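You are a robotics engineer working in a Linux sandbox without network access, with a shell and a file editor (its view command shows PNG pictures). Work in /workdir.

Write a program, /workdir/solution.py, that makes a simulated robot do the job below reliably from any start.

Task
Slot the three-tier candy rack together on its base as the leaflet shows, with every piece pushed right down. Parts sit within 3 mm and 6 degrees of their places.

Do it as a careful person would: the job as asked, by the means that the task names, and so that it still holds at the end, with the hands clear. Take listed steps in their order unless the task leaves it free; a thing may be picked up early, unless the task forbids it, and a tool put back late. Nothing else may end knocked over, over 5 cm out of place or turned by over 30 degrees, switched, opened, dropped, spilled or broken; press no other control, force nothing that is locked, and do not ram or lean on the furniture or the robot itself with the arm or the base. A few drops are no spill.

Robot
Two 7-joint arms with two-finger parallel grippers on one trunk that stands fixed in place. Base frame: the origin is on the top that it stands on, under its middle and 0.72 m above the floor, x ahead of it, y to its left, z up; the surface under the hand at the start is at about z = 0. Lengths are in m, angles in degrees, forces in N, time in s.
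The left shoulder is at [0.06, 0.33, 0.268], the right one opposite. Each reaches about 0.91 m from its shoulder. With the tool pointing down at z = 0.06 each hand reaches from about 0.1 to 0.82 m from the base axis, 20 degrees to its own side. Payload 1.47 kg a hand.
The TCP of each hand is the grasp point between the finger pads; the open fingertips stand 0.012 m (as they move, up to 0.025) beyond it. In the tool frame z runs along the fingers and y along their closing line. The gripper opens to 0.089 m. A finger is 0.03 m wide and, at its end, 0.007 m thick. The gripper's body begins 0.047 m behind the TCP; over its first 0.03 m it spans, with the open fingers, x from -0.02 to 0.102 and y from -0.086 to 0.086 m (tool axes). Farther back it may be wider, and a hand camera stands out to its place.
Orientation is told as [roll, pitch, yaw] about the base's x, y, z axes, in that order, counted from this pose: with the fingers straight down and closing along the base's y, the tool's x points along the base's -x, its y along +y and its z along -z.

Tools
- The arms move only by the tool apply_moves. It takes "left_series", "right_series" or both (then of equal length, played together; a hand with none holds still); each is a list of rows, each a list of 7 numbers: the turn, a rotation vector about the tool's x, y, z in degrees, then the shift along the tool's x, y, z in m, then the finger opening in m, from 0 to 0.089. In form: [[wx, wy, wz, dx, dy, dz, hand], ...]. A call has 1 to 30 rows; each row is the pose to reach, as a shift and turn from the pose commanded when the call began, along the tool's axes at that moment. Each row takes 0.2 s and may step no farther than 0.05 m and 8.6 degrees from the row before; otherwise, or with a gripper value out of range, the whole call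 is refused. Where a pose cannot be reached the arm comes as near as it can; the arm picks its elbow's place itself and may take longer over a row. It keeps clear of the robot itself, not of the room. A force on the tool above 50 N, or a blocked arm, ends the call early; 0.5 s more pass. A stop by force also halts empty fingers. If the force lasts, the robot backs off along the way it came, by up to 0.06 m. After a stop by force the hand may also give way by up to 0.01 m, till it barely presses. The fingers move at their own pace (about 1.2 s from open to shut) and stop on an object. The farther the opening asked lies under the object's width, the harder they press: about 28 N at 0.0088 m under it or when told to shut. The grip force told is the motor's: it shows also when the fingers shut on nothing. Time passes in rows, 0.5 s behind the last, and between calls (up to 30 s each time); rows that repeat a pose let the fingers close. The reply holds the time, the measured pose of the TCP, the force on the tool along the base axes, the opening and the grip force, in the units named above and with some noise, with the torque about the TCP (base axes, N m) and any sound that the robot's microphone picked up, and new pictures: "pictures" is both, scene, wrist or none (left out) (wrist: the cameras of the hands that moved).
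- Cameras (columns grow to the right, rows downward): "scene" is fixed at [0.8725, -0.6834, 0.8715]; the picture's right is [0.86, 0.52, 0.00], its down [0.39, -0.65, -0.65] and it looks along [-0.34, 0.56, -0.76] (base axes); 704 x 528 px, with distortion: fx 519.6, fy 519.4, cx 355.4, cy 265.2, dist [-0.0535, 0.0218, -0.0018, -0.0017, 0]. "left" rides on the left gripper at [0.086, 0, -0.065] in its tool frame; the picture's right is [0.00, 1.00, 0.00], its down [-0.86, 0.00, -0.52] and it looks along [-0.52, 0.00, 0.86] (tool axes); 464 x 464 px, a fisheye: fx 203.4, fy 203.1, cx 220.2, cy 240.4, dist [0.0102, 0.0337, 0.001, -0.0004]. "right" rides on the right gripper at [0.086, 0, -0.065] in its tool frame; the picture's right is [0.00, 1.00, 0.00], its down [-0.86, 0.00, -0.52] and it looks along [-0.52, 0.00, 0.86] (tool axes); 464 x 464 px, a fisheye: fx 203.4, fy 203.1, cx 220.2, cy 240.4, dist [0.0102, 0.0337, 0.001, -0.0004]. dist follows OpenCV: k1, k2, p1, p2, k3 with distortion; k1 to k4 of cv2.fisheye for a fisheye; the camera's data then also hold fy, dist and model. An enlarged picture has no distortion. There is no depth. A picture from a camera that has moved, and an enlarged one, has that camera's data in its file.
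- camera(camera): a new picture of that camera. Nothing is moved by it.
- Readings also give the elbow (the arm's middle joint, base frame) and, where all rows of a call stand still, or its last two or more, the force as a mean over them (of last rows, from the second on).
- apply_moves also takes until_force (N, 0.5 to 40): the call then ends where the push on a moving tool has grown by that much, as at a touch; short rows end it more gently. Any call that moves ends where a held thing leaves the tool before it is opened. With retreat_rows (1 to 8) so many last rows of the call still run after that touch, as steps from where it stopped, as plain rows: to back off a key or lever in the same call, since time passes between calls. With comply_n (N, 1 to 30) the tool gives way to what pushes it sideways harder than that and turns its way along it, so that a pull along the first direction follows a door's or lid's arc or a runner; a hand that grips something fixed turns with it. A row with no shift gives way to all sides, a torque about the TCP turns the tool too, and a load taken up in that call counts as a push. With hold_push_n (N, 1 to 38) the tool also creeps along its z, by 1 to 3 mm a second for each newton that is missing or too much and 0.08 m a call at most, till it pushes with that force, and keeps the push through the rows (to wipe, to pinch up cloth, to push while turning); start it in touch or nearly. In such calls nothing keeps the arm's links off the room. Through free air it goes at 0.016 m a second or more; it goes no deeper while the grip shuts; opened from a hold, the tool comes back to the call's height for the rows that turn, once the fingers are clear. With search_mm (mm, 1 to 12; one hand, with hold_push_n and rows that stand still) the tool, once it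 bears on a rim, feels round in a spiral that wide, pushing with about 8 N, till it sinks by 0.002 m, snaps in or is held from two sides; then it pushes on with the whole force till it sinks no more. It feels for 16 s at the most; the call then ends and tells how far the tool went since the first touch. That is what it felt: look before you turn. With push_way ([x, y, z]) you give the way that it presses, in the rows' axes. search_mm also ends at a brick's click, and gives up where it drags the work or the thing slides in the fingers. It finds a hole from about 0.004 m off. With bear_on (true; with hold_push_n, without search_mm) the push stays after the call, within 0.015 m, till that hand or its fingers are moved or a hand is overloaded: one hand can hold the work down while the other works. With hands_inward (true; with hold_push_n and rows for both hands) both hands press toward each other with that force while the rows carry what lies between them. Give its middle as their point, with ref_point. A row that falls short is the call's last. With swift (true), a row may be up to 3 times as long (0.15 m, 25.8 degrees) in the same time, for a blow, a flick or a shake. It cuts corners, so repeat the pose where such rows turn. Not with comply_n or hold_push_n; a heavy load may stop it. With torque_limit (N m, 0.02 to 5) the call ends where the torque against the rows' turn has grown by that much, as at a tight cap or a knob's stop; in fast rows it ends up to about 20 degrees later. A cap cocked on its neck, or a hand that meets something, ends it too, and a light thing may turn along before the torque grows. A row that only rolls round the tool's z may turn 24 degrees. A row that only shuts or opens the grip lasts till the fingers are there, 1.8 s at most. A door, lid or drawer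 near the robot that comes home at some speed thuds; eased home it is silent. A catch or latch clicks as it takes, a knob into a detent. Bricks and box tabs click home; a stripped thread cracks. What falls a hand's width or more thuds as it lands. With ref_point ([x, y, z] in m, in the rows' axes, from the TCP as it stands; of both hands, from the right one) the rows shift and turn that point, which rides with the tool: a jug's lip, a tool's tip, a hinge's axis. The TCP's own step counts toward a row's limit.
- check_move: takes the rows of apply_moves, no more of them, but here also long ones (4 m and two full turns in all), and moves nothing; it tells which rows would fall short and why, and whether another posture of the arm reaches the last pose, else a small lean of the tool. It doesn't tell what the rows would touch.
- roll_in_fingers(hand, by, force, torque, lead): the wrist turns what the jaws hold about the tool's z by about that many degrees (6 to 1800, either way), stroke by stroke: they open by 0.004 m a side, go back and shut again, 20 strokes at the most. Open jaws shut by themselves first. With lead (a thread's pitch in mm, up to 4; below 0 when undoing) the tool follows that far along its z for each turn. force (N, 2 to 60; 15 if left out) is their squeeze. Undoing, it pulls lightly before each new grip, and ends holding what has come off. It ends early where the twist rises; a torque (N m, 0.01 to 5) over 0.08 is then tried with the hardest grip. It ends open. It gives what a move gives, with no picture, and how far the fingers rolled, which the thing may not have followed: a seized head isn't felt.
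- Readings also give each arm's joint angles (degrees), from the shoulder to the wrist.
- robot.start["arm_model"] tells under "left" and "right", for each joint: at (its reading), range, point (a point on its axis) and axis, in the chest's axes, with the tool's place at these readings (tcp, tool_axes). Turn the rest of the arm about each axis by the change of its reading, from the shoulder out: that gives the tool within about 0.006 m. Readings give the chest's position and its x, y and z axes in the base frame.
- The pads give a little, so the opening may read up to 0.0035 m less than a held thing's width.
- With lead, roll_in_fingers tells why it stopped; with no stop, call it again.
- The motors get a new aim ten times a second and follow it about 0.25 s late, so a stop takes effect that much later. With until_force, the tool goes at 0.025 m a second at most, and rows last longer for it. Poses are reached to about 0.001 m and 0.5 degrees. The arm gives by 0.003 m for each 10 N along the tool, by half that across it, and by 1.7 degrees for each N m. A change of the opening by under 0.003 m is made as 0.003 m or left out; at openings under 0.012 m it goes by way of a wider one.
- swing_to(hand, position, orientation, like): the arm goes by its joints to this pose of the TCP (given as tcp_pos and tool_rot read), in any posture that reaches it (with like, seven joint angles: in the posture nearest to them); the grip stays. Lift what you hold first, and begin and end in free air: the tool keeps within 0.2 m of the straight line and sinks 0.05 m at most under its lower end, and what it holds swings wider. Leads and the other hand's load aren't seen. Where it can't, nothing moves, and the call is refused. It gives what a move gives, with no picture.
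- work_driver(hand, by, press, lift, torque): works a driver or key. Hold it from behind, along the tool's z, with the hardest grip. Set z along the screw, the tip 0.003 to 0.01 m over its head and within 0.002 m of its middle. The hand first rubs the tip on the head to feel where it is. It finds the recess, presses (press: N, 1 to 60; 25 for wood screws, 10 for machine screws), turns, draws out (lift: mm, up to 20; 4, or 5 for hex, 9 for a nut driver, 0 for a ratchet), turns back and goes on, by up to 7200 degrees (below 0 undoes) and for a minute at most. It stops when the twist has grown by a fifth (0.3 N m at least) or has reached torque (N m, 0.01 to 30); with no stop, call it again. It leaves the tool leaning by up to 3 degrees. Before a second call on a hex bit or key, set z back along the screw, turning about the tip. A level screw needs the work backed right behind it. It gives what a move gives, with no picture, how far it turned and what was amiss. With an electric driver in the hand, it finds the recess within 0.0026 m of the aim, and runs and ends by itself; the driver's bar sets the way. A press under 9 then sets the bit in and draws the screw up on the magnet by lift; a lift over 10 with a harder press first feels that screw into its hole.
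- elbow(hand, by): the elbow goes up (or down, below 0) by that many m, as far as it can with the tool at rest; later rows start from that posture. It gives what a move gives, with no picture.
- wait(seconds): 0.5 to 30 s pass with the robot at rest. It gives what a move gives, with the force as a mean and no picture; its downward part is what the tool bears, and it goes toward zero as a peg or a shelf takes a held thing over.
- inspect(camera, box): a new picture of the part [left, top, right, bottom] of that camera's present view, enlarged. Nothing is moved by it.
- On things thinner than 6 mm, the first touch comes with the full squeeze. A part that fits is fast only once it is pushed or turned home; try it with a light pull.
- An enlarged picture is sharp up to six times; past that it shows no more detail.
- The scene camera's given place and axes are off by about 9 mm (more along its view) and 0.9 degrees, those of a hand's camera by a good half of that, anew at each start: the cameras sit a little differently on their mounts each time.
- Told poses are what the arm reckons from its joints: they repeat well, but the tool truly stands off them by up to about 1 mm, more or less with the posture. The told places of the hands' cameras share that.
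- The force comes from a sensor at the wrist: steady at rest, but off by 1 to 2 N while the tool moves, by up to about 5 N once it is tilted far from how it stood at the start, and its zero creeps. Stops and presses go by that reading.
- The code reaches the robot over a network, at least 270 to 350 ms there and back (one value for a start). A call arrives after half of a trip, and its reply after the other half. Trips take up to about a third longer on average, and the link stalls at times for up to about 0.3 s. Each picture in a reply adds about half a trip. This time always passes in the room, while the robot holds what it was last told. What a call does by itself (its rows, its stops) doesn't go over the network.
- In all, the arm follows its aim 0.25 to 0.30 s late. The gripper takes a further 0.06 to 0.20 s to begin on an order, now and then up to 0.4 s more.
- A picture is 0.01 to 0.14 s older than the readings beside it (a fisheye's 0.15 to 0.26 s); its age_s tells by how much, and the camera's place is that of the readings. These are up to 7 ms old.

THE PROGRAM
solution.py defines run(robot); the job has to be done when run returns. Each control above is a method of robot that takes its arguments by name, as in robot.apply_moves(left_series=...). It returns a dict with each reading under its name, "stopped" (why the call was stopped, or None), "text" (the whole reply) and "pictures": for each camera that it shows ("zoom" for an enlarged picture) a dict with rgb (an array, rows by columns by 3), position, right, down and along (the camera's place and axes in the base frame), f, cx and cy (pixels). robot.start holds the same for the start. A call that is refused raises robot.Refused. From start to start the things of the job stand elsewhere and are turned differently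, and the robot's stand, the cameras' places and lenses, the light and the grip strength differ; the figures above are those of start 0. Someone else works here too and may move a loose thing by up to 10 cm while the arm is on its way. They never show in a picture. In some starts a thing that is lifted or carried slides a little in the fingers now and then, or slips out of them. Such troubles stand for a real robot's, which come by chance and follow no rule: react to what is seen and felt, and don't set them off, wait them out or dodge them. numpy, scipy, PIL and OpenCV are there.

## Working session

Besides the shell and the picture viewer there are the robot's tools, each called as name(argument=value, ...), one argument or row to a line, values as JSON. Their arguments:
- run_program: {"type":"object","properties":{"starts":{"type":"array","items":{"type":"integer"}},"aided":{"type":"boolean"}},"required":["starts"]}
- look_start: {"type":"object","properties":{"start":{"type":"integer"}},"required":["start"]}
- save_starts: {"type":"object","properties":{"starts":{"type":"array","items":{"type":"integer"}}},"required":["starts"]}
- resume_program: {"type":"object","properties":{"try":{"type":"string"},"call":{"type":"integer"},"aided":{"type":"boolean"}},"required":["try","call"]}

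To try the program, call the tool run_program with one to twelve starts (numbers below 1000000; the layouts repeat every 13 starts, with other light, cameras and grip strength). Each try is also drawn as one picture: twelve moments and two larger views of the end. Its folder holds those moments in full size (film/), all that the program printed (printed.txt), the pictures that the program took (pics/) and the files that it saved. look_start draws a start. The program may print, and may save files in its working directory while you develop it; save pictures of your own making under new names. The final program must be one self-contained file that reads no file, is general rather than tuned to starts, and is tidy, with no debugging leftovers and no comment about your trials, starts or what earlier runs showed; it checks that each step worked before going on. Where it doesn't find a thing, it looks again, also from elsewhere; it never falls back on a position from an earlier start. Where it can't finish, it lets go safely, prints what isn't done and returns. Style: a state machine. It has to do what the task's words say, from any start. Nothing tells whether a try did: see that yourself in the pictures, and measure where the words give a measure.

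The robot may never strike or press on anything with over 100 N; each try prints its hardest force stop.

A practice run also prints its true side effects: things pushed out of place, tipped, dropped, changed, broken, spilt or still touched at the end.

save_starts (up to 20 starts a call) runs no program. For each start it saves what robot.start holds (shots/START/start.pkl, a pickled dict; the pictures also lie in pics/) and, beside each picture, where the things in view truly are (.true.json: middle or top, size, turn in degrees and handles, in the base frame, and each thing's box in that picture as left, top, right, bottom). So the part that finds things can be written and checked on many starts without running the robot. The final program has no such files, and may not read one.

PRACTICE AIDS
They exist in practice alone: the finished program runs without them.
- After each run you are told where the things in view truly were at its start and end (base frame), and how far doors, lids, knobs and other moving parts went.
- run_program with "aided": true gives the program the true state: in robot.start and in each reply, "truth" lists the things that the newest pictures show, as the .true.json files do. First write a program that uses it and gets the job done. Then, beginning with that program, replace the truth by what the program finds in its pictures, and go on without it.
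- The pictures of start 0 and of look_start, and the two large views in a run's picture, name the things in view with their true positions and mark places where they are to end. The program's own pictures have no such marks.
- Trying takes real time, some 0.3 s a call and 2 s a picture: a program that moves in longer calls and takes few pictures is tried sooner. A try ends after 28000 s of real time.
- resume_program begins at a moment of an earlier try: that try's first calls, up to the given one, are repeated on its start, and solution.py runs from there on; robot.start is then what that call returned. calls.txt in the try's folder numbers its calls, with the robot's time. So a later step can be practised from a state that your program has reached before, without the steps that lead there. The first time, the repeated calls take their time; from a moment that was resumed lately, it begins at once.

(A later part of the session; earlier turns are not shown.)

```bash
cd /workdir/dev && sed -n 1,370p p5_job.py
```

```text
# ---------------------------------------------------------------- the job

RACK_HEIGHT, PARK_HEIGHT = 0.2, 0.33
LOOK_BACK, ENTRY_BACK = 0.07, 0.15
STANDING = (3, 3, 1, 0.5, 0.5, 2)
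LOOSE = (5, 5, 5, 4, 4, 4)
SETBACKS_ALLOWED = 8
LEAFLET_LOOKOUTS = ((-0.14, 0.02, 0.37), (-0.12, 0.12, 0.5), (0.1, 0.05, 0.5), (0.1, 0.05, 0.37),
                    (-0.3, 0.12, 0.5), (-0.3, 0.02, 0.37))


class Job:
    """The state machine: each state does one step, checks it and returns the state to go on with.

    A step that fails raises Trouble; `recover` then goes on from what the hands feel.
    """

    def __init__(self, robot):
        self.robot = robot
        self.arms = [Arm(robot, hand) for hand in ("right", "left")]
        self.scene = View(robot.start["pictures"]["scene"])
        self.views = [arm.view(robot.start["pictures"][arm.hand]) for arm in self.arms] + [self.scene]
        self.pieces = kit()
        self.leaflet = Piece("leaflet", Kind([], leaflet_grips(), 0, reversible=False), LEAFLET, None)
        self.leaflet.lost = self.leaflet.loose = True
        self.leaflet_home = self.piece = self.arm = self.grip = self.way = None
        self.direct, self.drift = False, np.eye(4)
        self.setbacks = collections.Counter()

    def run(self):
        state = self.survey
        while state is not None:
            try:
                state = state()
            except (Trouble, self.robot.Refused) as trouble:
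                print(f"{self.piece.name if self.piece else 'Looking round'}: {trouble}")
                self.setbacks[self.piece] += 1
                if self.setbacks[self.piece] > SETBACKS_ALLOWED + 2:
                    state = None if state == self.finish else self.finish
                elif self.piece:
                    state = self.recover
        missing = [piece.name for piece in self.pieces if not piece.done]
        missing += ["putting the leaflet back"] * self.leaflet_astray()
        print("Not done: " + ", ".join(missing) if missing else "The rack is assembled.")

    # ------------------------------------------------------------ what is where

    def things(self):
        """All known things but the one at hand, as (shape, pose)."""
        return [(JIG, np.eye(4)), (BASE, np.eye(4))] + [(p.shape, p.pose) for p in self.pieces + [self.leaflet]
                                                        if p is not self.piece and not p.lost]

    def solids(self, margin=0.0):
        """The solids of those things, the leaflet's with a margin round them."""
        return [(part, boxes + np.array([[-margin], [margin]]) * (shape is LEAFLET))
                for shape, pose in self.things() for part, boxes in shape.at(pose)]

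    def leaflet_astray(self):
        if self.leaflet_home is None:
            return False
        change = as_nudge(inverse(self.leaflet_home) @ self.leaflet.pose)
        return bool(np.linalg.norm(change[:3]) > 30 or np.linalg.norm(change[3:]) > 12)

    def other(self, arm):
        return self.arms[arm is self.arms[0]]

    def nearest_arm(self, point):
        return min(self.arms, key=lambda arm: np.linalg.norm(arm.chain.shoulder - point))

    # ------------------------------------------------------------ getting about

    def travel(self, arm, pose):
        """Leave the present place, go up until well above everything near the way, and swing over to above a pose."""
        if arm.exit is not None:
            arm.move((arm.exit, 0.025))
            arm.exit = None
        points = carry(self.leaflet.pose, LEAFLET.points) if self.leaflet.pose is not None else np.zeros((0, 3))
        near = cKDTree(np.linspace(arm.aim[:2, 3], pose[:2, 3], 20)).query(points[:, :2])[0] < 0.2
        floor = 0.06 + points[near, 2].max(initial=0.25 if self.leaflet.lost else RACK_HEIGHT)
        start, end = (arm.within_reach(moved(p, z=max(0.0, floor - corners_of(arm.solids(p))[:, 2].min())))
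                      for p in (arm.aim, pose))
        if start[2, 3] > arm.aim[2, 3] + 0.003:
            arm.move((start, 0.045))
        arm.swing(end)

    def park(self, arm):
        if not arm.parked:
            self.travel(arm, at_height(arm.chain.rest @ tool((0.38, 0, 0), 180), PARK_HEIGHT))
            arm.parked = True

    def work_with(self, arm):
        """Make this the working arm, with the other one out of its way."""
        self.park(self.other(arm))
        self.arm = arm

    def stand_off(self, distance):
        """The tool's pose this far before the planned grip."""
        return moved(self.piece.pose @ self.grip.pose, *-distance * self.piece.pose[:3, :3] @ self.way)

    def come_in(self):
        """Bring the open hand to where its way to the piece begins, and look from there."""
        arm, entry = self.arm, self.arm.within_reach(self.stand_off(ENTRY_BACK))
        self.travel(arm, entry)
        return arm.move((entry, 0.04), opening=self.grip.opening, look=True)

    # ------------------------------------------------------------ planning

    def plan(self):
        """Choose the grip, the way in and the way round that are free and strain the joints least; returns the arm, if any."""
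        piece, options = self.piece, []
        obstacles, by_hand_over = self.solids(margin=0.008), (None,) * (piece is not self.leaflet)

        @functools.cache
        def entering(grip, k):
            start = advanced(piece.pose @ grip.pose, -0.0025 * grip.flush)
            way = piece.pose[:3, :3] @ grip.ways[k]
            poses = [moved(start, *-back * way) for back in (0, 0.02, 0.04, LOOK_BACK, 0.11, ENTRY_BACK)]
            poses += [moved(poses[-1], z=up) for up in (0.04, 0.08, 0.12)]
            worst = 0.0
            for step, pose in enumerate(poses):
                if worst < np.inf:
                    around = obstacles + piece.solids() * (step > 3)
                    worst = max(worst, tightness(clearance(hand_solids(pose, grip.opening), around)))
            return worst, poses[5], poses[3], piece.pose @ grip.pose

        def hardship(arm, grip, k, goal):
            cost, entry, *path = entering(grip, k)
            if cost < np.inf and goal is not None:
                end = goal @ grip.pose
                high = moved(end, z=0.1)
                path += [between(path[1], high, 0.5), high, end]
                cost += self.placing(grip, goal)
            if cost < np.inf:
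                cost += arm.chain.strain(path, obstacles) + arm.chain.strain([arm.within_reach(entry)]) / 100
            if cost < np.inf and goal is None:
                cost += min(piece.kind.partners(grip).values(), default=10 if grip.flush else np.inf)
            return cost

        for arm, grip in itertools.product(self.arms, piece.kind.grips):
            start = piece.pose @ grip.pose
            cost = (grip.cost + 3 * piece.spurned[grip] + 3 * (1 + start[2, 2])
                    + 14 * np.linalg.norm((start[:3, 3] - arm.chain.shoulder)[:2])
                    + 0.5 * (arm is not self.arm) + 0.3 * (grip is not self.grip))
            for k, goal in itertools.product(range(len(grip.ways)), piece.goals() * grip.final + by_hand_over):
                turn = 630 if goal is None else np.linalg.norm(as_nudge(inverse(piece.pose) @ goal)[3:])
                if start[2, 2] < 0.1:
                    options.append((cost + k + turn / 90, arm, grip, k, goal))
        best = (np.inf,)
        for cost, *option in sorted(options, key=lambda option: option[0]):
            if cost < best[0]:
                best = min(best, (cost + hardship(*option), *option), key=lambda option: option[0])
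        if best[0] == np.inf:
            return None
        _, arm, self.grip, k, goal = best
        self.way, self.direct = self.grip.ways[k], goal is not None
        piece.goal = goal if self.direct else piece.goal
        return arm

    def placing(self, grip, goal):
        """The cost of setting the piece into the rack with this grip, best with the camera before the rack."""
        end = goal @ grip.pose
        gap = clearance(hand_solids(end, min(grip.opening, grip.width + 0.012)), self.solids(margin=0.008))
        return tightness(gap) + (end[0, 0] < -0.5)

    def meetings(self, giver):
        """Ways to pass the piece to the other hand, as (cost, its grip, the goal, the piece's pose)."""
        piece, taker = self.piece, self.other(giver)
        across = unit(taker.chain.shoulder - giver.chain.shoulder)
        ahead = frame(yaw=giver.chain.ahead)[:3, 0]
        middle = (giver.chain.shoulder + taker.chain.shoulder) / 2 + 0.32 * ahead + 0.1 * EZ
        for grip, nearness in piece.kind.partners(giver.grip).items():
            cost, k = min((self.placing(grip, goal) + taker.chain.strain([moved(goal @ grip.pose, z=z) for z in (0.1, 0)]), k)
                          for k, goal in enumerate(piece.goals()))
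            giving, taking = inverse(giver.hold), grip.pose
            own = pointing((giving + taking)[:3, 3] / 2, (giving - taking)[:3, 2], (giving + taking)[:3, 2] + 0.01 * EY)
            for lean in (0, 30, -30, 60) if cost < np.inf else ():
                pose = pointing(middle, across, np.sin(lean * DEG) * ahead - np.cos(lean * DEG) * EZ) @ inverse(own)
                strain = giver.chain.strain([pose @ giving, advanced(pose @ giving, -0.1)])
                strain += taker.chain.strain([advanced(pose @ taking, -ENTRY_BACK), pose @ taking])
                yield cost + strain + nearness + 3 * piece.spurned[grip] + abs(lean) / 30, grip, piece.goals()[k], pose

    def pushes(self):
        """Ways to push a fallen piece lengthwise or crosswise with shut fingers, as (cost, arm, first pose, last pose)."""
        piece, obstacles = self.piece, self.solids(margin=0.008)
        if piece is self.leaflet or not piece.loose:
            return
        corners, middle = corners_of(piece.solids()), piece.middle()
        height = max(corners[:, 2].min() + 0.0025, (corners[:, 2].min() + middle[2]) / 2)
        touch = min(0.0, clearance(piece.solids(), obstacles)) - 0.0015
        for turn, length in itertools.product(range(0, 360, 90), (0.03, 0.06, 0.09)):
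            axes = frame(middle, heading(piece.pose) + turn)
            way, behind = axes[:3, 0], carry(inverse(axes), corners)[:, 0].min() - 0.022
            track = [moved(piece.pose, *way * part + 0.002 * EZ) for part in np.linspace(0, length, 7)]
            if ((middle + length * way)[0] > max(middle[0], 0.13)
                    or any(clearance(piece.shape.at(pose), obstacles) < touch for pose in track)):
                continue
            options = []
            for arm, yaw, tilt in itertools.product(self.arms, range(0, 360, 90), (0, 22, -22)):
                first = advanced(axes @ tool((behind, 0, 0), yaw, tilt), -fingertip(0))
                first = moved(first, z=height - corners_of(hand_solids(first, 0))[:, 2].min())
                path = [moved(first, *way * part) for part in np.linspace(0, length + 0.01, 5)]
                path = [advanced(first, -back) for back in (0.1, 0.05)] + path + [advanced(path[-1], -0.05)]
                cost = max(tightness(clearance(hand_solids(pose, 0), obstacles)) for pose in path)
                if cost < np.inf and clearance(hand_solids(first, 0), piece.solids()) > 0:
                    options.append((cost + arm.chain.strain(path, obstacles) + abs(tilt) / 20 - 30 * length, arm, first, path[-2]))
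            yield from sorted((option for option in options if option[0] < np.inf), key=lambda option: option[0])[:1]

    # ------------------------------------------------------------ seeing

    def overlook(self, points):
        """An enlarged picture of these points from the scene camera, in a list that is empty if it is of no use."""
        if self.scene is None:
            return []
        view = enlarge(self.robot, "scene", self.scene, points)
        view.hiders = [solid for arm in self.arms for solid in hand_solids(arm.pose, arm.gap)]
        return [view]

    def close_up(self, view, centre, radius):
        """An enlarged picture round a point from the working hand's camera, which has just taken `view`."""
        rim = centre + radius * np.vstack([view.pose[:3, :2].T, -view.pose[:3, :2].T])
        close = enlarge(self.robot, self.arm.hand, view, rim, widest=0.65)
        close.hiders += hand_solids(self.other(self.arm).pose, self.other(self.arm).gap)
        return close

    def look_from(self, eyes, centre, radius, count):
        """So many enlarged pictures round a point, from the first of these places that the working hand can reach."""
        arm, views = self.arm, []
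        for eye in eyes:
            pose = arm.lookout(np.array(eye), centre) if len(views) < count else None
            if pose is not None:
                with contextlib.suppress(Trouble):
                    self.travel(arm, pose)
                    views.append(self.close_up(arm.move(opening=0.012, look=True), centre, radius))
        return views

    def look_round(self, centre, radius, count=5):
        self.work_with(self.nearest_arm(centre))
        bearing = self.arm.chain.bearing(centre)
        eyes = [centre * [1, 1, 0] + carry(frame(yaw=bearing + turn), (out, 0, 0.37))
                for turn, out in ((180, 0.2), (100, 0.17), (260, 0.17), (0, 0.06), (180, 0.06))]
        return self.look_from(eyes, centre, radius, count)

    def match(self, views, pose, spread, **options):
        return Match(views, self.piece.shape, pose, spread, self.solids(), **options)

    def convincing(self, found):
        if found.shape in (SHELF, TOP_SHELF) and abs(found.pose[2, 2]) > 0.7:
            rival = Match([s.view for s in found.sightings], TOP_SHELF if found.shape is SHELF else SHELF, found.pose,
                          STANDING, self.solids())
            return found.support > 0.6 and found.slots > max(0.5, rival.slots)
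        return found.support > 0.4

    def recognise(self, view, spread):
        """Measure the piece in a new view, with the earlier ones if it is loose; tells whether it is there."""
        piece = self.piece
        if piece.loose:
            self.views = self.views[-4:] + [self.close_up(view, piece.middle(), piece.shape.radius + 0.015)]
            found = self.match(self.views, piece.pose, LOOSE, reaches=(10, 6, 4, 2.5, 1.5, 1.5))
            there = found.support > 0.4 and support(found.sightings[-1:], found.change) > 0.3
        else:
            found = self.match([view], piece.pose, spread)
            there, found.pose = self.convincing(found), frame(found.pose[:3, 3], heading(found.pose))
        if there:
            piece.pose = found.pose
        return there

    def identify(self, view):
        """Pick the piece out where it should be, or else in the place of another one of its kind."""
        piece = self.piece
        if self.recognise(view, STANDING):
            return True
        for twin in self.pieces:
            if twin.kind is piece.kind and twin is not piece and not (twin.done or twin.loose or piece.loose):
                piece.pose, twin.pose = twin.pose, piece.pose
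                if self.recognise(view, STANDING):
                    return True
                piece.pose, twin.pose = twin.pose, piece.pose
        return False

    def discover(self, views, shape, centre, radius, guesses):
        """The best match of a shape with the edges that the known things don't explain, in each of its flips."""
        if len(views) < 3:
            return []
        for view in views:
            view.ignore(self.things())
        matches = [Match(views, shape, guess, (8, 8, 8, 4, 4, 4), self.solids(), reaches=(9, 6, 4, 2.5, 1.5))
                   for guess in likely_poses(views, shape, centre, radius, self.solids()) + guesses]
        matches = [Match(views, shape, best.pose @ flip, LOOSE, self.solids())
                   for best in sorted(matches, key=lambda found: found.evidence)[-1:] for flip in shape.flips]
        return matches * any(found.evidence > 0.15 for found in matches)

    def follow_board(self):
        """Go on from the board's new place if the scene camera shows that it has been moved; tells whether it has."""
        places = []
        for view in self.overlook(JIG.points * 1.25):
            for guess in [np.eye(4)] + scan(view, JIG, np.eye(4), 0.12, range(-25, 26), count=3, cell=3 * MM):
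                solids = [(guess @ part, boxes) for part, boxes in self.solids()]
                seen = [Sighting(view, shape, lambda x, pose=pose: inverse(view.pose) @ guess @ nudge(x) @ pose, solids)
                        for shape, pose in self.things() if shape is not LEAFLET]
                x, _ = fit(seen, np.zeros(6), (5, 5, 0, 0, 0, 1), (3, 2, 1.5))
                places.append((support(seen, x) + 0.15 * (not places), guess @ nudge(x)))
        quality, jig = max(places, key=lambda place: place[0], default=(0, np.eye(4)))
        if quality < 0.6 or np.abs(as_nudge(jig) * [1, 1, 1, 4, 4, 4]).max() < 4:
            return False
        for arm in self.arms:
            arm.rebase(jig)
        self.scene.pose, self.views = inverse(jig) @ self.scene.pose, []
        if self.leaflet_home is not None:
            self.leaflet.pose, self.leaflet_home = inverse(jig) @ self.leaflet.pose, inverse(jig) @ self.leaflet_home
        return True

    def measure(self, wrist):
        """Measure how the piece sits in the fingers (`slip`) and how the arm is off against the rack (`drift`)."""
        arm, shape, others = self.arm, self.piece.shape, self.solids()
        grip, pose = inverse(arm.grip.pose), wrist.tool @ arm.hold
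        rack = [Sighting(wrist, part, lambda x, place=place: inverse(wrist.tool @ nudge(x[6:]) @ arm.mount) @ place,
                         others + shape.at(pose))
                for part, place in [(BASE, np.eye(4))] + [(p.shape, p.pose) for p in self.pieces if p.done]]
        held = [Sighting(wrist, shape, lambda x: inverse(arm.mount) @ nudge(x[:6]) @ grip, others)]
        for scene in self.overlook(carry(pose, shape.points)):
            held += [Sighting(scene, shape, lambda x: inverse(scene.pose) @ wrist.tool @ nudge(x[6:]) @ nudge(x[:6]) @ grip, others)]
        arm_spread, slip_spread = (1, 1, 1, 0.2, 0.2, 0.2), (3, 1, 5, 0.5, 3, 0.5)
        kept, _ = fit(rack, np.r_[arm.slip, np.zeros(6)], (0,) * 6 + arm_spread)
        if support(rack, kept) < 0.5 and self.follow_board():
            raise Trouble("the board has been moved")
        downward = np.r_[-wrist.tool[2, :3] * [1, 0, 1], np.zeros(9)]
        sunk = best_of(held, kept + np.arange(-4, 16, 0.5)[:, None] * downward, 1.5)
        anyhow = best_of(held, grid(kept, {0: (9, 1.5), 2: (10.5, 1.5), 4: (10, 1)}), 2.0)
        results = []
        for x, doubt in ((kept, 0.0), (sunk, 0.01), (anyhow, 0.08)):
            x = best_of(held, grid(x, {1: (2, 0.4), 5: (1, 0.33)}), 1.0)
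            x = best_of(held, grid(x, {0: (1.5, 0.5), 2: (1.5, 0.5), 4: (1, 0.33)}), 1.0)
            x, _ = fit(rack + held, x, slip_spread + arm_spread, (3, 2, 1.5, 1.5), np.r_[arm.slip * [1, 0, 1, 0, 1, 0], [0] * 6])
            results.append((support(held, x) - doubt, x))
        quality, x = max(results, key=lambda result: result[0])
        arm.slip, self.drift = x[:6], wrist.tool @ nudge(x[6:]) @ inverse(wrist.tool)
        return quality

    def examine(self, views):
        """Make sure that the piece sits in its place; if it doesn't, note where it is."""
        piece = self.piece
        found = self.match(views, piece.goal, (2, 2, 2, 1, 1, 1))
        raised = self.match(views, moved(piece.goal, z=0.012), LOOSE, spans={2: (14, 2), 4: (8, 1)})
        found = raised if raised.support > found.support + 0.1 else found
        piece.pose, piece.lost, self.views = found.pose, found.support < 0.35, []
        if not piece.settle():
            raise Trouble("it does not sit in its place")

    def tool_for(self, x=0.0, z=0.0):
        """The tool's pose that holds the piece this far from its place."""
        return inverse(self.drift) @ moved(self.piece.goal, x=x, z=z) @ inverse(self.arm.hold)

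    def above_seat(self):
        return (self.drift @ self.arm.pose @ self.arm.hold)[2, 3] - self.piece.goal[2, 3]

    def hover(self):
        """How far before and above its place the piece is held for measuring."""
        piece = self.piece
        if piece.passes is None:
            return 0.0, piece.kind.entry + 0.01
        return piece.passes[1], piece.passes[0] - piece.goal[2, 3] + 0.01

    def touch_down(self):
        """Lower what the working hand holds until it bears, and let go of it there."""
        arm, piece = self.arm, self.piece
        depth = corners_of(arm.solids(arm.aim))[:, 2].min() - TABLE_Z * MM
        hold, arm.grip = arm.hold, None
        arm.move((moved(arm.aim, z=-depth - 0.005), 0.004), until_force=4)
```

```bash
cd /workdir/dev && sed -n 370,720p p5_job.py
```

```text
        arm.move((moved(arm.aim, z=-depth - 0.005), 0.004), until_force=4)
        piece.pose, piece.loose, self.views = arm.pose @ hold, True, []
        arm.set_fingers(min(arm.gap + 0.018, 0.089))
        arm.aim = arm.pose
        arm.exit = advanced(arm.aim, -LOOK_BACK)

    # ------------------------------------------------------------ states: getting to know the place

    def survey(self):
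        """Find the base, first in the pictures at hand and then from above the table."""
        lookouts = [(arm, x) for x in (0.35, 0.5) for arm in self.arms]
        while self.views or lookouts:
            if self.views:
                view = self.views.pop(0)
            else:
                arm, x = lookouts.pop(0)
                self.work_with(arm)
                self.travel(arm, tool((x, arm.chain.shoulder[1] / 3, PARK_HEIGHT), 180))
                view = arm.move(look=True)
            guesses = scan(view, BASE, frame((0.5, 0, 0.03)), 0.4, range(0, 360, 4), cell=3 * MM)
            best = max((Match([view], BASE, pose, (10, 10, 15, 1, 1, 3)) for pose in guesses),
                       key=lambda found: found.support + found.slots)
            if best.support > 0.87 and best.slots > 0.87 and best.seen > 0.8:
                for arm in self.arms:
                    arm.rebase(frame(best.pose[:3, 3], heading(best.pose)))
                return self.calibrate
        raise Trouble("the base is not to be seen")

    def calibrate(self):
        """Look at the bare base from five poses to learn one hand camera's mount and the base's exact pose."""
        arm = next(arm for arm in self.arms if not arm.calibrated)
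        self.work_with(arm)
        centre = frame(yaw=arm.chain.bearing(np.zeros(3)))
        poses = [arm.within_reach(centre @ tool(position, 180 + turn, tilt)) for position, turn, tilt in (
            ((-0.04, -0.15, 0.24), -45, 0), ((0, 0, 0.14), -90, 0), ((-0.09, 0, 0.14), 0, 20),
            ((0, 0, 0.14), 90, 0), ((-0.04, 0.15, 0.24), 45, 0))]
        self.travel(arm, poses[0])
        views = [arm.move((pose, 0.04), opening=0.025, look=True) for pose in poses]
        guesses = scan(views[1], BASE, np.eye(4), 0.05, [*range(-4, 5, 2), *range(176, 185, 2)], count=2)
        quality, mount, jig = max((hand_eye(views, guess) for guess in guesses), key=lambda result: result[0])
        if quality < 0.85:
            raise Trouble("the base cannot be measured")
        arm.mount, arm.calibrated = mount, True
        for other in self.arms:
            if other is arm or not other.calibrated:
                other.rebase(jig)
        return self.register if all(arm.calibrated for arm in self.arms) else self.calibrate

    def register(self):
        """Find the base in the scene camera's enlarged picture, which places that camera in the jig's frame."""
        for arm in self.arms:
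            self.park(arm)
        self.scene.pose = inverse(self.arms[0].origin) @ self.scene.told
        views, stock = self.overlook(BASE.points * 1.2), [solid for piece in self.pieces for solid in piece.solids()]
        guesses = [Match(views, BASE_SLOTS, guess, (10, 10, 20, 1, 1, 2), stock, reaches=(12, 8, 4, 2)).pose
                   for guess in scan(views[0], BASE, np.eye(4), 0.08, range(-3, 4), count=3)]
        found = max((Match(views, BASE, guess, (10, 10, 20, 1.5, 1.5, 2), stock, reaches=(4, 3, 2, 1.5, 1.5))
                     for guess in guesses), key=lambda found: found.support + found.slots)
        self.scene.pose = inverse(found.pose) @ self.scene.pose
        if min(found.support, found.slots) < 0.92:
            print("The scene camera does not show the base clearly; going on with the hands' cameras alone.")
            self.scene = None
        return self.scout

    def scout(self):
        """Find the leaflet, which stands by the dividers and may lie or lean over them."""
        leaflet, known = self.leaflet, [self.leaflet.pose] * (self.leaflet_home is not None)
        centre = leaflet.middle() if known else np.array([-0.25, 0.38, 0.1])
        self.work_with(self.nearest_arm(centre))
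        self.views = self.look_from(LEAFLET_LOOKOUTS, centre, 0.35, count=4)
        matches = self.discover(self.views, LEAFLET, centre, 0.3, known)

        def plausibility(found):
            """Its face is the same any way round and its foot is often hidden, but it rests low and on the table."""
            heights = carry(found.pose, LEAFLET.points)[:, 2]
            likeness = sum(np.trace(found.pose[:3, :3].T @ pose[:3, :3]) for pose in known)
            return found.evidence + 0.1 * likeness - 3 * heights.mean() - 10 * (heights.min() < (TABLE_Z - 20) * MM)

        if matches:
            leaflet.pose = max(matches, key=plausibility).pose
            self.leaflet_home = self.leaflet_home if known else leaflet.pose
        leaflet.lost = not matches
        return self.choose

    # ------------------------------------------------------------ states: one piece

    def choose(self):
        """Go on with the next piece. A leaflet that lies over the board is moved off it first, and back at the end."""
        leaflet = self.leaflet
        self.piece = next((piece for piece in self.pieces if not piece.done), None)
        if self.piece and self.setbacks[self.piece] > SETBACKS_ALLOWED:
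            self.piece = None
        if not leaflet.lost and self.setbacks[leaflet] <= SETBACKS_ALLOWED:
            overhang = corners_of(leaflet.solids())[:, 0].max() + BOARD_X * MM
            if overhang > 0.01 if self.piece else self.leaflet_astray():
                leaflet.goal = moved(leaflet.pose, x=-overhang - 0.04) if self.piece else self.leaflet_home
                self.piece = leaflet
        return self.find if self.piece else self.inspect

    def find(self):
        """Go to where the piece should be and look for it."""
        piece = self.piece
        look_again = self.scout if piece is self.leaflet else self.search
        if piece.lost:
            return look_again
        for looks in range(5):
            arm = self.plan()
            if arm is None or piece.spurned.total() >= 4 and any(self.pushes()):
                return self.poke
            change = as_nudge(inverse(arm.aim) @ arm.within_reach(self.stand_off(ENTRY_BACK)))
            if looks and arm is self.arm and np.abs(change).max() < 20:
                return self.approach
            self.work_with(arm)
            if not self.identify(self.come_in()):
                piece.lost = True
                self.setbacks[piece] += 1
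                return look_again
            if piece is not self.leaflet and piece.settle():
                return self.choose
        raise Trouble("it is not seen twice in the same place")

    def search(self):
        """Look for a piece that has fallen or been moved: round its last place first, then all along the board."""
        piece = self.piece
        self.follow_board()
        last = piece.middle() * [1, 1, 0]
        places = [np.array([x, y, 0]) for x in (0.05, -0.2) for y in (-0.4, -0.2, 0, 0.2, 0.4)]
        for centre in [last] + sorted(places, key=lambda place: np.linalg.norm(place - last)):
            views = self.look_round(centre + 0.03 * EZ, 0.2)
            matches = self.discover(views, piece.shape, centre + 0.03 * EZ, 0.2, piece.kind.stock + [piece.goal])
            if matches:
                piece.found_at(max(matches, key=lambda found: found.evidence).pose)
                piece.settle()
                self.views = views
                return self.choose
        self.setbacks[piece] += SETBACKS_ALLOWED // 2
        raise Trouble("it is nowhere to be seen")

    def poke(self):
        """Push a fallen piece that no grip can get at, if possible to where one can, and look for it again."""
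        piece, start = self.piece, self.piece.pose
        pushes = sorted(self.pushes(), key=lambda push: push[0])
        piece.lost, piece.spurned = True, collections.Counter()
        self.setbacks[piece] += 1
        if not pushes:
            raise Trouble("no hand can get at it")
        for _, arm, first, last in pushes + pushes[:1]:
            piece.pose = last @ inverse(first) @ start
            if self.plan():
                break
        self.work_with(arm)
        entry = arm.within_reach(advanced(first, -ENTRY_BACK))
        self.travel(arm, entry)
        arm.move((entry, 0.04), (advanced(first, -0.05), 0.02), opening=0.0)
        arm.move((first, 0.005), until_force=4)
        if arm.pose[2, 3] < first[2, 3] + 0.004:
            arm.move((at_height(last, arm.aim[2, 3]), 0.005), until_force=10)
        arm.exit = advanced(arm.aim, -LOOK_BACK)
        return self.search

    def approach(self):
        """Come close to the piece and measure it again."""
        arm = self.arm
        arm.exit = arm.within_reach(self.stand_off(ENTRY_BACK))
        view = arm.move((arm.exit, 0.02), (self.stand_off(LOOK_BACK), 0.03), opening=self.grip.opening, look=True)
        if not self.recognise(view, (3, 3, 0.5, 0.2, 0.2, 2)):
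            raise Trouble("it is not where it was")
        return self.grasp

    def grasp(self):
        """Bring the open fingers round the piece, shut them and check that they hold it."""
        piece, arm, grip = self.piece, self.arm, self.grip
        growth = fingertip(grip.width) - fingertip(grip.opening)
        if grip.flush:
            arm.move((self.stand_off(0.05), 0.01), (self.stand_off(0.012), 0.005), (self.stand_off(-growth - 0.003), 0.0015),
                     until_force=4)
            depth = (inverse(self.stand_off(0)) @ arm.pose)[2, 3] - growth
            free = depth > -0.0035
            if free:
                arm.move((self.stand_off(-depth), 0.003))
        else:
            arm.move((self.stand_off(0.05), 0.01), (self.stand_off(0), 0.005), until_force=7)
            free = not arm.stopped
        if not (free and arm.take(piece.shape, grip, piece.pose)):
            piece.spurned[grip] += 1
            arm.set_fingers(grip.opening)
            arm.move((self.stand_off(LOOK_BACK), 0.015))
            raise Trouble("the fingers missed it" if free else "the fingers met something")
        giver = self.other(arm)
        if giver.grip:
            giver.let_go(0.008)
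            giver.move((advanced(giver.aim, -0.04), 0.01), (advanced(giver.aim, -0.1), 0.025))
            arm.exit = None
            self.park(giver)
            return self.transport
        return self.shift if piece is self.leaflet else self.lift

    def shift(self):
        """Raise the leaflet, aslant if it is tucked under a piece, and set it down at its goal; then see where it rests."""
        arm, pieces = self.arm, [solid for piece in self.pieces for solid in piece.solids()]
        end = self.leaflet.goal @ inverse(arm.hold)
        height = max(arm.aim[2, 3], end[2, 3]) + 0.035
        up = max((at_height(moved(arm.aim, x, y), height) for x, y in ((0, 0), (0, 0.04), (0, -0.04), (-0.04, 0))),
                 key=lambda up: min(0.0, *(clearance(arm.solids(between(arm.aim, up, t)), pieces) for t in (0.2, 0.4, 0.7))))
        arm.move((up, 0.004), (at_height(end, height), 0.005), until_force=15)
        self.touch_down()
        self.setbacks[self.leaflet] += 1
        return self.scout

    def lift(self):
        """Raise the piece out of where it stands and bring it into the open."""
        arm = self.arm
        arm.move((moved(arm.aim, z=0.036), 0.005), until_force=15)
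        if arm.stopped:
            self.piece.spurned[arm.grip] += 1
            self.touch_down()
            raise Trouble("it is caught on something")
        if arm.exit is not None:
            arm.move((at_height(arm.exit, max(arm.exit[2, 3], arm.aim[2, 3])), 0.03))
            arm.exit = None
        return self.transport if self.direct else self.hand_over

    def hand_over(self):
        """Hold the piece out between the arms, for the other hand to take it as the rack needs it."""
        piece, giver = self.piece, self.arm
        cost, grip, goal, pose = min(self.meetings(giver), key=lambda meeting: meeting[0], default=(np.inf,) * 4)
        if cost == np.inf:
            return self.put_down
        self.travel(giver, pose @ inverse(giver.hold))
        view = giver.move((pose @ inverse(giver.hold), 0.02), look=True)
        found = self.match([view], giver.pose @ giver.hold, LOOSE, reaches=(10, 6, 4, 2.5, 1.5))
        piece.pose, piece.goal, piece.loose, self.views = found.pose, goal, True, [view]
        self.arm, self.grip, self.way, self.direct = self.other(giver), grip, grip.ways[-1], True
        if not self.recognise(self.come_in(), LOOSE):
            raise Trouble("the second hand does not see it")
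        return self.approach

    def put_down(self):
        """Lay the piece flat on a free part of the board or the table, where it can be gripped anew."""
        arm = self.arm
        places = [tool((x, y, 0.06), yaw) for x, y in ((0.08, 0.3), (-0.28, -0.05)) for yaw in range(0, 360, 45)]
        pose = min(places, key=lambda place: arm.chain.strain([place]) + tightness(
            clearance(arm.solids(moved(place, z=-0.03)), self.solids(margin=0.02)) / 5))
        self.travel(arm, pose)
        arm.move((pose, 0.03))
        self.touch_down()
        return self.find

    def transport(self):
        """Carry the piece over its place, no higher than it has to go."""
        arm, obstacles = self.arm, self.solids()
        self.drift = np.eye(4)
        end = self.tool_for(*self.hover())
        for height in np.arange(max(arm.aim[2, 3], end[2, 3] + 0.02), 0.6, 0.015):
            up, over = (arm.within_reach(at_height(pose, height)) for pose in (arm.aim, end))
            path = [between(up, over, part) for part in np.linspace(0, 1, 15)]
            if all(clearance(arm.solids(pose), obstacles) > 0.025 for pose in path):
                break
        if arm.chain.strain(path[::2]) < np.inf and up[2, 2] < -0.6:
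            self.measure(arm.move((up, 0.03), (up, 0.03), (over, 0.035), look=True))
        else:
            self.travel(arm, over)
            self.measure(arm.move((over, 0.03), look=True))
        return self.align

    def align(self):
        """Hold the piece just above its slots and measure it there until it is in line."""
        arm = self.arm
        for _ in range(4):
            hover = self.tool_for(*self.hover())
            level = arm.within_reach(at_height(hover, max(hover[2, 3] + 0.015, arm.aim[2, 3])))
            clear = at_height(hover, min(level[2, 3], hover[2, 3] + 0.06))
            arm.move((level, 0.01), (clear, 0.025), (moved(hover, z=0.015), 0.015))
            self.measure(arm.move((hover, 0.005), until_force=6, look=True))
            if np.abs(as_nudge(inverse(arm.aim) @ self.tool_for(*self.hover()))).max() < 1.5:
                break
        return self.insert

    def insert(self):
        """Lower the piece into its slots, giving way sideways, and push it down onto its seat."""
        piece, arm = self.piece, self.arm
        aside, lift = self.hover()
        if piece.passes is not None:
            arm.move((self.tool_for(aside, lift - 0.002), 0.004), (self.tool_for(aside, lift - 0.014), 0.004), until_force=6)
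            if arm.stopped:
                raise Trouble("it meets the rack on its way down")
            aside, lift = piece.passes[2], lift - 0.01
        arm.move((self.tool_for(aside, lift - 0.004), 0.004))
        arm.move((self.tool_for(aside, -0.01), 0.0022), until_force=10, comply_n=1.5)
        if abs(self.above_seat()) > 0.0025:
            self.measure(arm.move(look=True))
        if piece.kind.entry / 2 < self.above_seat() < piece.kind.entry + 0.003:
            arm.move(hold_push_n=10, search_mm=3, push_way=(-arm.aim[2, :3]).tolist())
            arm.aim = arm.pose
        if self.above_seat() > piece.kind.entry / 2:
            raise Trouble(f"it stops {self.above_seat() / MM:.0f} mm above its seat")
        return self.release

    def release(self):
        """Let go, draw back and check in the pictures that the piece sits in its place."""
        piece, arm = self.piece, self.arm
        arm.let_go(0.006)
        piece.pose, piece.loose = piece.goal, True
        view = arm.move((moved(arm.aim, z=0.03), 0.015), (moved(arm.aim, z=LOOK_BACK), 0.03), look=True)
        self.examine([view] + self.overlook(carry(piece.goal, piece.shape.points)))
        return self.choose

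    def recover(self):
        """Go on from what the hands feel: with the piece if one of them still holds it well, else by finding it anew."""
        piece, reply = self.piece, self.robot.wait(seconds=1)
        for arm in self.arms:
            arm.read(reply)
            arm.aim = arm.pose
            if arm.grip and not arm.pinches():
                piece.pose, piece.lost, piece.loose, arm.grip = arm.pose @ arm.hold, True, True, None
        holder = next((arm for arm in self.arms if arm.grip), None)
        if holder is not self.arm and not piece.lost:
            piece.spurned[self.grip] += 1
            self.direct = False
        if holder is None:
            return self.choose
        piece.lost = False
        self.work_with(holder)
        if holder.feels(holder.grip) and piece is not self.leaflet and self.setbacks[piece] <= SETBACKS_ALLOWED:
            return self.lift
        self.touch_down()
        return self.choose

    # ------------------------------------------------------------ states: the end

    def inspect(self):
        """Look the rack over once more."""
        views = self.look_round(0.08 * EZ, 0.17, count=3)
        self.park(self.arm)
        views += self.overlook(np.vstack([carry(p.goal, p.shape.points) for p in self.pieces]))
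        for self.piece in [piece for piece in self.pieces if piece.done]:
            self.examine(views)
        return self.finish

    def finish(self):
        """Leave with empty hands."""
        for self.arm in self.arms:
            if self.arm.grip:
                self.touch_down()
            self.park(self.arm)


def run(robot):
    Job(robot).run()
```

```bash
cd /workdir/dev && cat t22.py && cat t45.py && cat t46.py && cat dbg_run.py && ls /workdir /workdir/* | head -80
```

```text
exec(open('replay.py').read())
for run in sys.argv[1:]:
    log,states,ms=load(run)
    st=[s for s in states if s['name']=='scout'][0]
    job=job_at(log,st['before'],st['n0']-1)
    views=[zoom_at(job,log,n) for n in range(st['n0'],st['n1']) if log[n][0]=='inspect']
    job.look_from=lambda *a,**k:views; job.work_with=lambda a:None; t0=time.time()
    job.scout(); L=job.leaflet
    print(run,L.lost or ((L.pose[:3,3]/MM).round(),Rotation.from_matrix(L.pose[:3,:3]).as_euler('xyz',degrees=True).round()),'t %.0f'%(time.time()-t0),job.choose().__name__,job.piece.name)
    if job.piece is L:
        a=job.plan(); s=L.pose@job.grip.pose; print('    ',a.hand,L.kind.grips.index(job.grip),(job.grip.pose[:3,3]/MM).round(),'at',(s[:3,3]/MM).round(),'z',s[:3,2],'x',s[:3,0],a.chain.solve(s).round(),(L.goal-L.pose)[:3,3])
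import os; os.environ['OMP_NUM_THREADS']='1'; os.environ['OPENBLAS_NUM_THREADS']='1'
exec(open('replay.py').read())
cv2.setNumThreads(1)
def getcase(path):
    c=pickle.load(open(path,'rb')); log=[('start','',{},c['start']),('x','',{},c['reply'])]
    job=job_at(log,c['snap'],1); views=[]
    for d,pose,h in c['views']:
        v=View(d); v.pose,v.hiders=pose,h; views.append(v)
    return c,job,views
def far(shape,a,b): return cKDTree(carry(a,shape.points)).query(carry(b,shape.points))[0].max()/MM
def one(path):
    c,job,views=getcase(path); p=job.piece; t0=time.time(); all_=[]
    M0=Match.__init__
    def minit(s,*a,**k): M0(s,*a,**k); all_.append(s)
    Match.__init__=minit
    ms=job.discover(views,p.shape,c['centre'],0.2,p.kind.stock+[p.goal]); Match.__init__=M0
    m=max(ms,key=lambda m:m.evidence) if ms else None
    false=sorted([x for x in all_ if far(p.shape,x.pose,c['true'])>16],key=lambda m:-m.evidence)[:1]
    d=far(p.shape,m.pose,c['true']) if m else 0
    def pen(x): 
        d=distances(carry(x.pose,p.shape.points[::4]),job.solids()); return 'ev %.2f sup %.2f in %.2f near %.2f min %.1f'%(x.evidence,x.support,np.mean(d<MM),np.mean(d<3.5*MM),d.min()/MM)
    return '%s %-34s true ev %.2f | %s | false %s t %.0f'%('NONE' if not m else 'ok  ' if d<3.5 else 'BAD ',os.path.basename(path)[:-4],c['ev'],'%s err %.1f'%(pen(m),d) if m else '-',pen(false[0]) if false else '-',time.time()-t0)
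if __name__=='__main__':
    from multiprocessing import Pool
    paths=sorted(p for pat in sys.argv[1:] for p in glob.glob('cases/%s.pkl'%pat))
    with Pool(2) as pool:
        for r in pool.imap(one,paths): print(r,flush=True)
exec(open('t45.py').read().split("if __name__")[0])
ims=[]
for pat in sys.argv[1:]:
  for path in sorted(glob.glob('cases/%s.pkl'%pat)):
    c,job,views=getcase(path); p=job.piece
    for v in views: v.ignore(job.things())
    t0=time.time(); E=edges_in_space(views,c['centre'],0.2,p.shape.lines[0][0]+0.015,job.solids())
    tree=cKDTree(carry(c['true'],p.shape.points))
    good=[(i,round(np.linalg.norm(a-b)/MM),round(tree.query(np.linspace(a,b,5))[0].max()/MM,1)) for i,(a,b) in enumerate(E) if tree.query(np.linspace(a,b,5))[0].max()<0.006]
    print(path[6:-4],len(E),[(a,b,float(c)) for a,b,c in good][:7],"t %.1f"%(time.time()-t0)); continue
    for v in views:
        im=Image.fromarray((v.data['rgb']*(0.4+0.6*v.novel)).astype(np.uint8)); x,y=v.pixels_of(carry(c['true'],p.shape.middle))
        k=3; im=im.resize((im.width*k,im.height*k),Image.BICUBIC); d=ImageDraw.Draw(im)
        det=cv2.createLineSegmentDetector().detect(cv2.cvtColor(v.data['rgb'],cv2.COLOR_RGB2GRAY))[0].reshape(-1,4)
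        for l in det: d.line(list((l+.5)*k),fill='red')
        ims.append(im.crop([int(x*k-180),int(y*k-180),int(x*k+180),int(y*k+180)]))
    ims+=[Image.new('RGB',(360,360))]*(5-len(views))



# ======== debugging wrapper (not part of the final program)
import pickle, time, traceback, sys
np.set_printoptions(precision=1,suppress=True,linewidth=200)
QUIET=[]; NOTES=[]; HOOK=[None]; DROP=[None]; SETUP=[]; print_=print
class Halt(Exception): pass
def note(*a,loud=False):
    t=' '.join(str(x) for x in a); NOTES.append(t)
    if loud: print_(t)
def print(*a,**k): note(*a,loud=True)
class Proxy:
    def __init__(s,robot):
        s._r=robot; s.Refused=robot.Refused; s.log=[]; s.truth=robot.start.get('truth'); s.clock=0; s.tag=''
        s.start={k:v for k,v in robot.start.items() if k!='truth'}; s.log.append(('start','',{},dict(robot.start)))
    def __getattr__(s,name):
        def call(**kw):
            if DROP[0] and name=='apply_moves':
                rep=DROP[0](kw)
                if rep: return rep
            return s.raw(name,**kw)
        return call
    def raw(s,name,**kw):
        try: rep=getattr(s._r,name)(**kw)
        except s.Refused as e: note('   REFUSED',name,s.tag,str(e)[:200],loud=True); raise
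        s.log.append((name,s.tag,kw,dict(rep))); s.truth=rep.get('truth',s.truth); s.clock=rep.get('clock',s.clock)
        odd=[l for l in rep['text'].split('\n') if any(w in l for w in('sound','heard','out of reach','thud','microphone','left the tool','short by'))]
        if odd and name!='check_move': note('   TEXT',len(s.log)-1,s.tag,odd[0][:150],loud='left the tool' in odd[0])
        if HOOK[0]: HOOK[0]()
        return {k:v for k,v in rep.items() if k!='truth'}
def true_jig(truth):
    b=[t for t in truth if t['name']=='candy rack base'][0]; psi=round((b['yaw']-90)/45)*45
    return frame((0.535,-0.055,0.029)) if psi==0 else frame((0.4812,0.0066,0.029),psi)
TNAME={'side':'side','two-slot shelf':'shelf','one-slot shelf':'shelf','lip':'lip','header':'header','divider':'divider','leaflet':'leaflet'}
def centre_of(shape): return np.array({'side':(0,0,55),'lip':(0,0,37.5),'header':(0,0,56),'divider':(0,0,9),'leaflet':(0,17.6,9.9)}.get(shape.name,(0,0,-4.5)))*MM
def run(robot):
    px=Proxy(robot); job=Job(px); T=true_jig(px.truth) if px.truth else None; states=[]; known=[dict(t) for t in px.truth or []]; measures=[]
    px.T=T; px.first=px.truth
    def nearest(shape,pose):
        if T is None: return None,None
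        c=carry(pose,centre_of(shape)); ts=[t for t in px.truth or [] if TNAME[shape.name] in t['name']]
        if not ts: return None,None
        t=min(ts,key=lambda t:np.linalg.norm(carry(inverse(T),t['centre'])-c)); return t,(carry(inverse(T),t['centre'])-c)
    def err(shape,pose):
        t,d=nearest(shape,pose); return ' true-est %s tilt %s'%(d/MM,t['tilt']) if t else ''
    def hook():
        st=px.tag.split(' ')[0]
        if px.truth and not QUIET and st in('find','approach','calibrate','survey','register','grasp','search','scout','inspect') and not any(a.grip for a in job.arms):
            for t in px.truth:
                ks=[k for k in known if k['name']==t['name']]; d=min([np.linalg.norm(np.array(k['centre'])-t['centre']) for k in ks] or [0])
                done=any(q.done and TNAME[q.shape.name] in t['name'] and np.linalg.norm(carry(T@q.goal,centre_of(q.shape))-t['centre'])<0.0025 for q in job.pieces)
                if d>0.003 and not done and 'drawer' not in t['name']: note('   MOVED',len(px.log)-1,px.tag,t['name'],'to',carry(inverse(T),t['centre'])/MM,round(t['yaw']-heading(T)),t['tilt'],'by',round(d*1000),loud=True)
                if d>0.003 or not ks: known.append(dict(t))
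    HOOK[0]=hook
    def gr(g): return None if g is None else (g.pose,g.ways,g.width/MM,(g.opening-g.width)/2/MM,g.cost,g.final,g.flush)
    def snapshot():
        p,a=job.piece,job.arm
        return dict(piece=(job.pieces+[job.leaflet]).index(p) if p else None,hand=a.hand if a else None,drift=job.drift,grip=gr(job.grip),scene=job.scene and job.scene.pose,
                    holds={x.hand:(gr(x.grip),x.slip.copy()) for x in job.arms},leaf=(job.leaflet.pose,job.leaflet.lost,job.leaflet.goal,job.leaflet_home),way=job.way,direct=job.direct,
                    loose=[q.loose for q in job.pieces],lost=[q.lost for q in job.pieces],
                    poses=[q.pose for q in job.pieces],goals=[q.goal for q in job.pieces],done=[q.done for q in job.pieces],cal={x.hand:(x.mount,x.origin) for x in job.arms})
    def angles(p): return Rotation.from_matrix(p[:3,:3]).as_euler('xyz',degrees=True).round()
    def wrapstate(name):
        f=getattr(job,name)
        def g():
            px.tag=name+' '+(job.piece.name if job.piece else ''); n0=len(px.log); t0=time.process_time(); before=snapshot()
            try: return f()
            finally:
                p,a=job.piece,job.arm; msg=''
                if a is not None:
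                    if name=='calibrate': msg='%s mount %s'%(a.hand,as_nudge(inverse(CAMERA_MOUNT)@a.mount).round(2).tolist())+(' jig err %s'%as_nudge(inverse(T)@a.origin).round(2).tolist() if T is not None else '')
                    elif name=='scout': msg='leaflet '+('%s %s'%(job.leaflet.pose[:3,3]/MM,angles(job.leaflet.pose))+err(LEAFLET,job.leaflet.pose) if not job.leaflet.lost else 'NONE')
                    elif p is not None and name in('find','approach','search','hand_over','put_down','poke'):
                        g_=job.grip; msg='%s %s %s %s'%(a.hand[0],p.pose[:3,3]/MM,angles(p.pose),'LOST' if p.lost else 'loose'*bool(p.loose))+err(p.shape,p.pose)
                        if g_ in p.kind.grips and name!='search': msg+=' grip %d w%d %s'%(p.kind.grips.index(g_),g_.width/MM,'direct' if job.direct else 'INDIRECT')
                    elif p is not None and a.grip: msg='at %s F %s'%(as_nudge(inverse(p.goal)@job.drift@a.pose@a.hold),a.force)+err(p.shape,job.drift@a.pose@a.hold)
                    elif p is not None and name=='release': msg=err(p.shape,p.goal)
                note(n0,px.tag,px.clock,msg,'cpu %.1f'%(time.process_time()-t0),loud=name in LOUD)
                states.append(dict(name=name,n0=n0,n1=len(px.log),before=before,**snapshot()))
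        setattr(job,name,g)
    for f in SETUP: f(job,px)
    for n in STATES:
        if hasattr(job,n): wrapstate(n)
    m0=job.measure
    def measure(*a,**k):
        measures.append(dict(n=len(px.log)-1,**snapshot())); r=m0(*a,**k)
        note('      measure',len(px.log)-1,'slip',job.arm.slip,'drift',as_nudge(inverse(job.arm.pose)@job.drift@job.arm.pose),'q %.2f'%r); return r
    job.measure=measure
    f0=job.follow_board
    def follow():
        o=job.arms[0].origin; r=f0()
        if r:
            d=inverse(o)@job.arms[0].origin; note('   BOARD',len(px.log)-1,as_nudge(d),loud=True)
            if T is not None: T[:]=T@d
        return r
    job.follow_board=follow
    M0=Match.__init__
    def minit(s,*a,**k):
        M0(s,*a,**k)
        if px.tag.split(' ')[0] not in('survey','calibrate','search','register','scout'): note('      match',s.shape.name,s.change,'err',s.errors,'sup %.2f slots %.2f seen %.2f'%(s.support,s.slots,s.seen))
    Match.__init__=minit
    try: job.run()
    except Halt as e: note('halt',e,loud=True)
    except Exception: note(traceback.format_exc(),loud=True)
    finally:
        Match.__init__=M0
        if T is not None and all(p.done for p in job.pieces):
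            es=[nearest(p.shape,p.goal) for p in job.pieces]
            note('TRUE worst %.1f mm, tilt %s, clock %d'%(max(np.abs(d).max()/MM if t else 99 for t,d in es),max(t['tilt'] if t else 99 for t,d in es),px.clock),loud=True)
        pickle.dump((px.log,states,measures),open('log.pkl','wb')); open('notes.txt','w').write('\n'.join(NOTES)+'\n')
STATES='survey calibrate scout register choose find search approach grasp lift hand_over put_down transport align insert release recover shift poke inspect finish'.split()
LOUD=['search','hand_over','put_down']
def seed_of(px): return int(px.start['pictures']['scene']['rgb'].astype(np.int64).sum())
def drops(choose):
    """choose(rng,job) -> {piece name: rows of carrying after which the fingers are opened}"""
    def setup(job,px):
        plan=choose(np.random.default_rng(seed_of(px)),job)
        def hook(kw):
            p=job.piece
            if p is None or p.name not in plan or px.tag.split(' ')[0] not in('lift','transport','align') or not job.arm.grip: return None
            key=job.arm.hand+'_series'; rows=kw.get(key)
            if rows is None: return None
            if plan[p.name]>=len(rows): plan[p.name]-=len(rows); return None
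            k=plan.pop(p.name); shut=rows[0][6]
            px.raw('apply_moves',**{key:[r if i<k else r[:6]+[job.arm.grip.width+0.014] for i,r in enumerate(rows[:k+4])]},pictures='none')
            rep=px.raw('apply_moves',**{key:[[0]*6+[shut]]},pictures='none'); rep['stopped']='dropped on purpose'
            note('   DROP',len(px.log)-1,px.tag,'tool at',carry(inverse(job.arm.origin),rep[job.arm.hand+'_tcp_pos'])/MM,loud=True)
            return rep
        DROP[0]=hook
    SETUP.append(setup)
def halt_when(test):
    def setup(job,px):
        f=job.choose
        def g():
            if test(job): raise Halt()
            return f()
        job.choose=g
    SETUP.append(setup)
/workdir/mont.py
/workdir/solution.py

/workdir:
dev
mont.py
pics
runs
shots
solution.py
start0

/workdir/dev:
build.sh
cal8.pkl
cases
dbg.py
dbg_run.py
e1.py
e2.py
e3.py
e4.py
e5.py
e6.py
e7.py
ed.py
kin0.py
leaf_true.pkl
lib0.py
lib1.py
mkcases.py
old
p1_model.py
p2_vision.py
p3_arm.py
p4_kit.py
p5_job.py
replay.py
t1.py
t10.py
t11.py
t12.py
t13.py
t14.py
t15.py
t16.py
t17.py
t18.py
t2.py
t20.py
t21.py
t22.py
t23.py
t24.py
t25.py
t26.py
t27.py
t28.py
t29.py
t3.py
t30.py
t31.py
t32.py
t33.py
t34.py
t35.py
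t36.py
t37.py
t38.py
t39.py
t4.py
t40.py
t41.py
t42.py
t43.py
t44.py
t45.py
t46.py
t5.py
```

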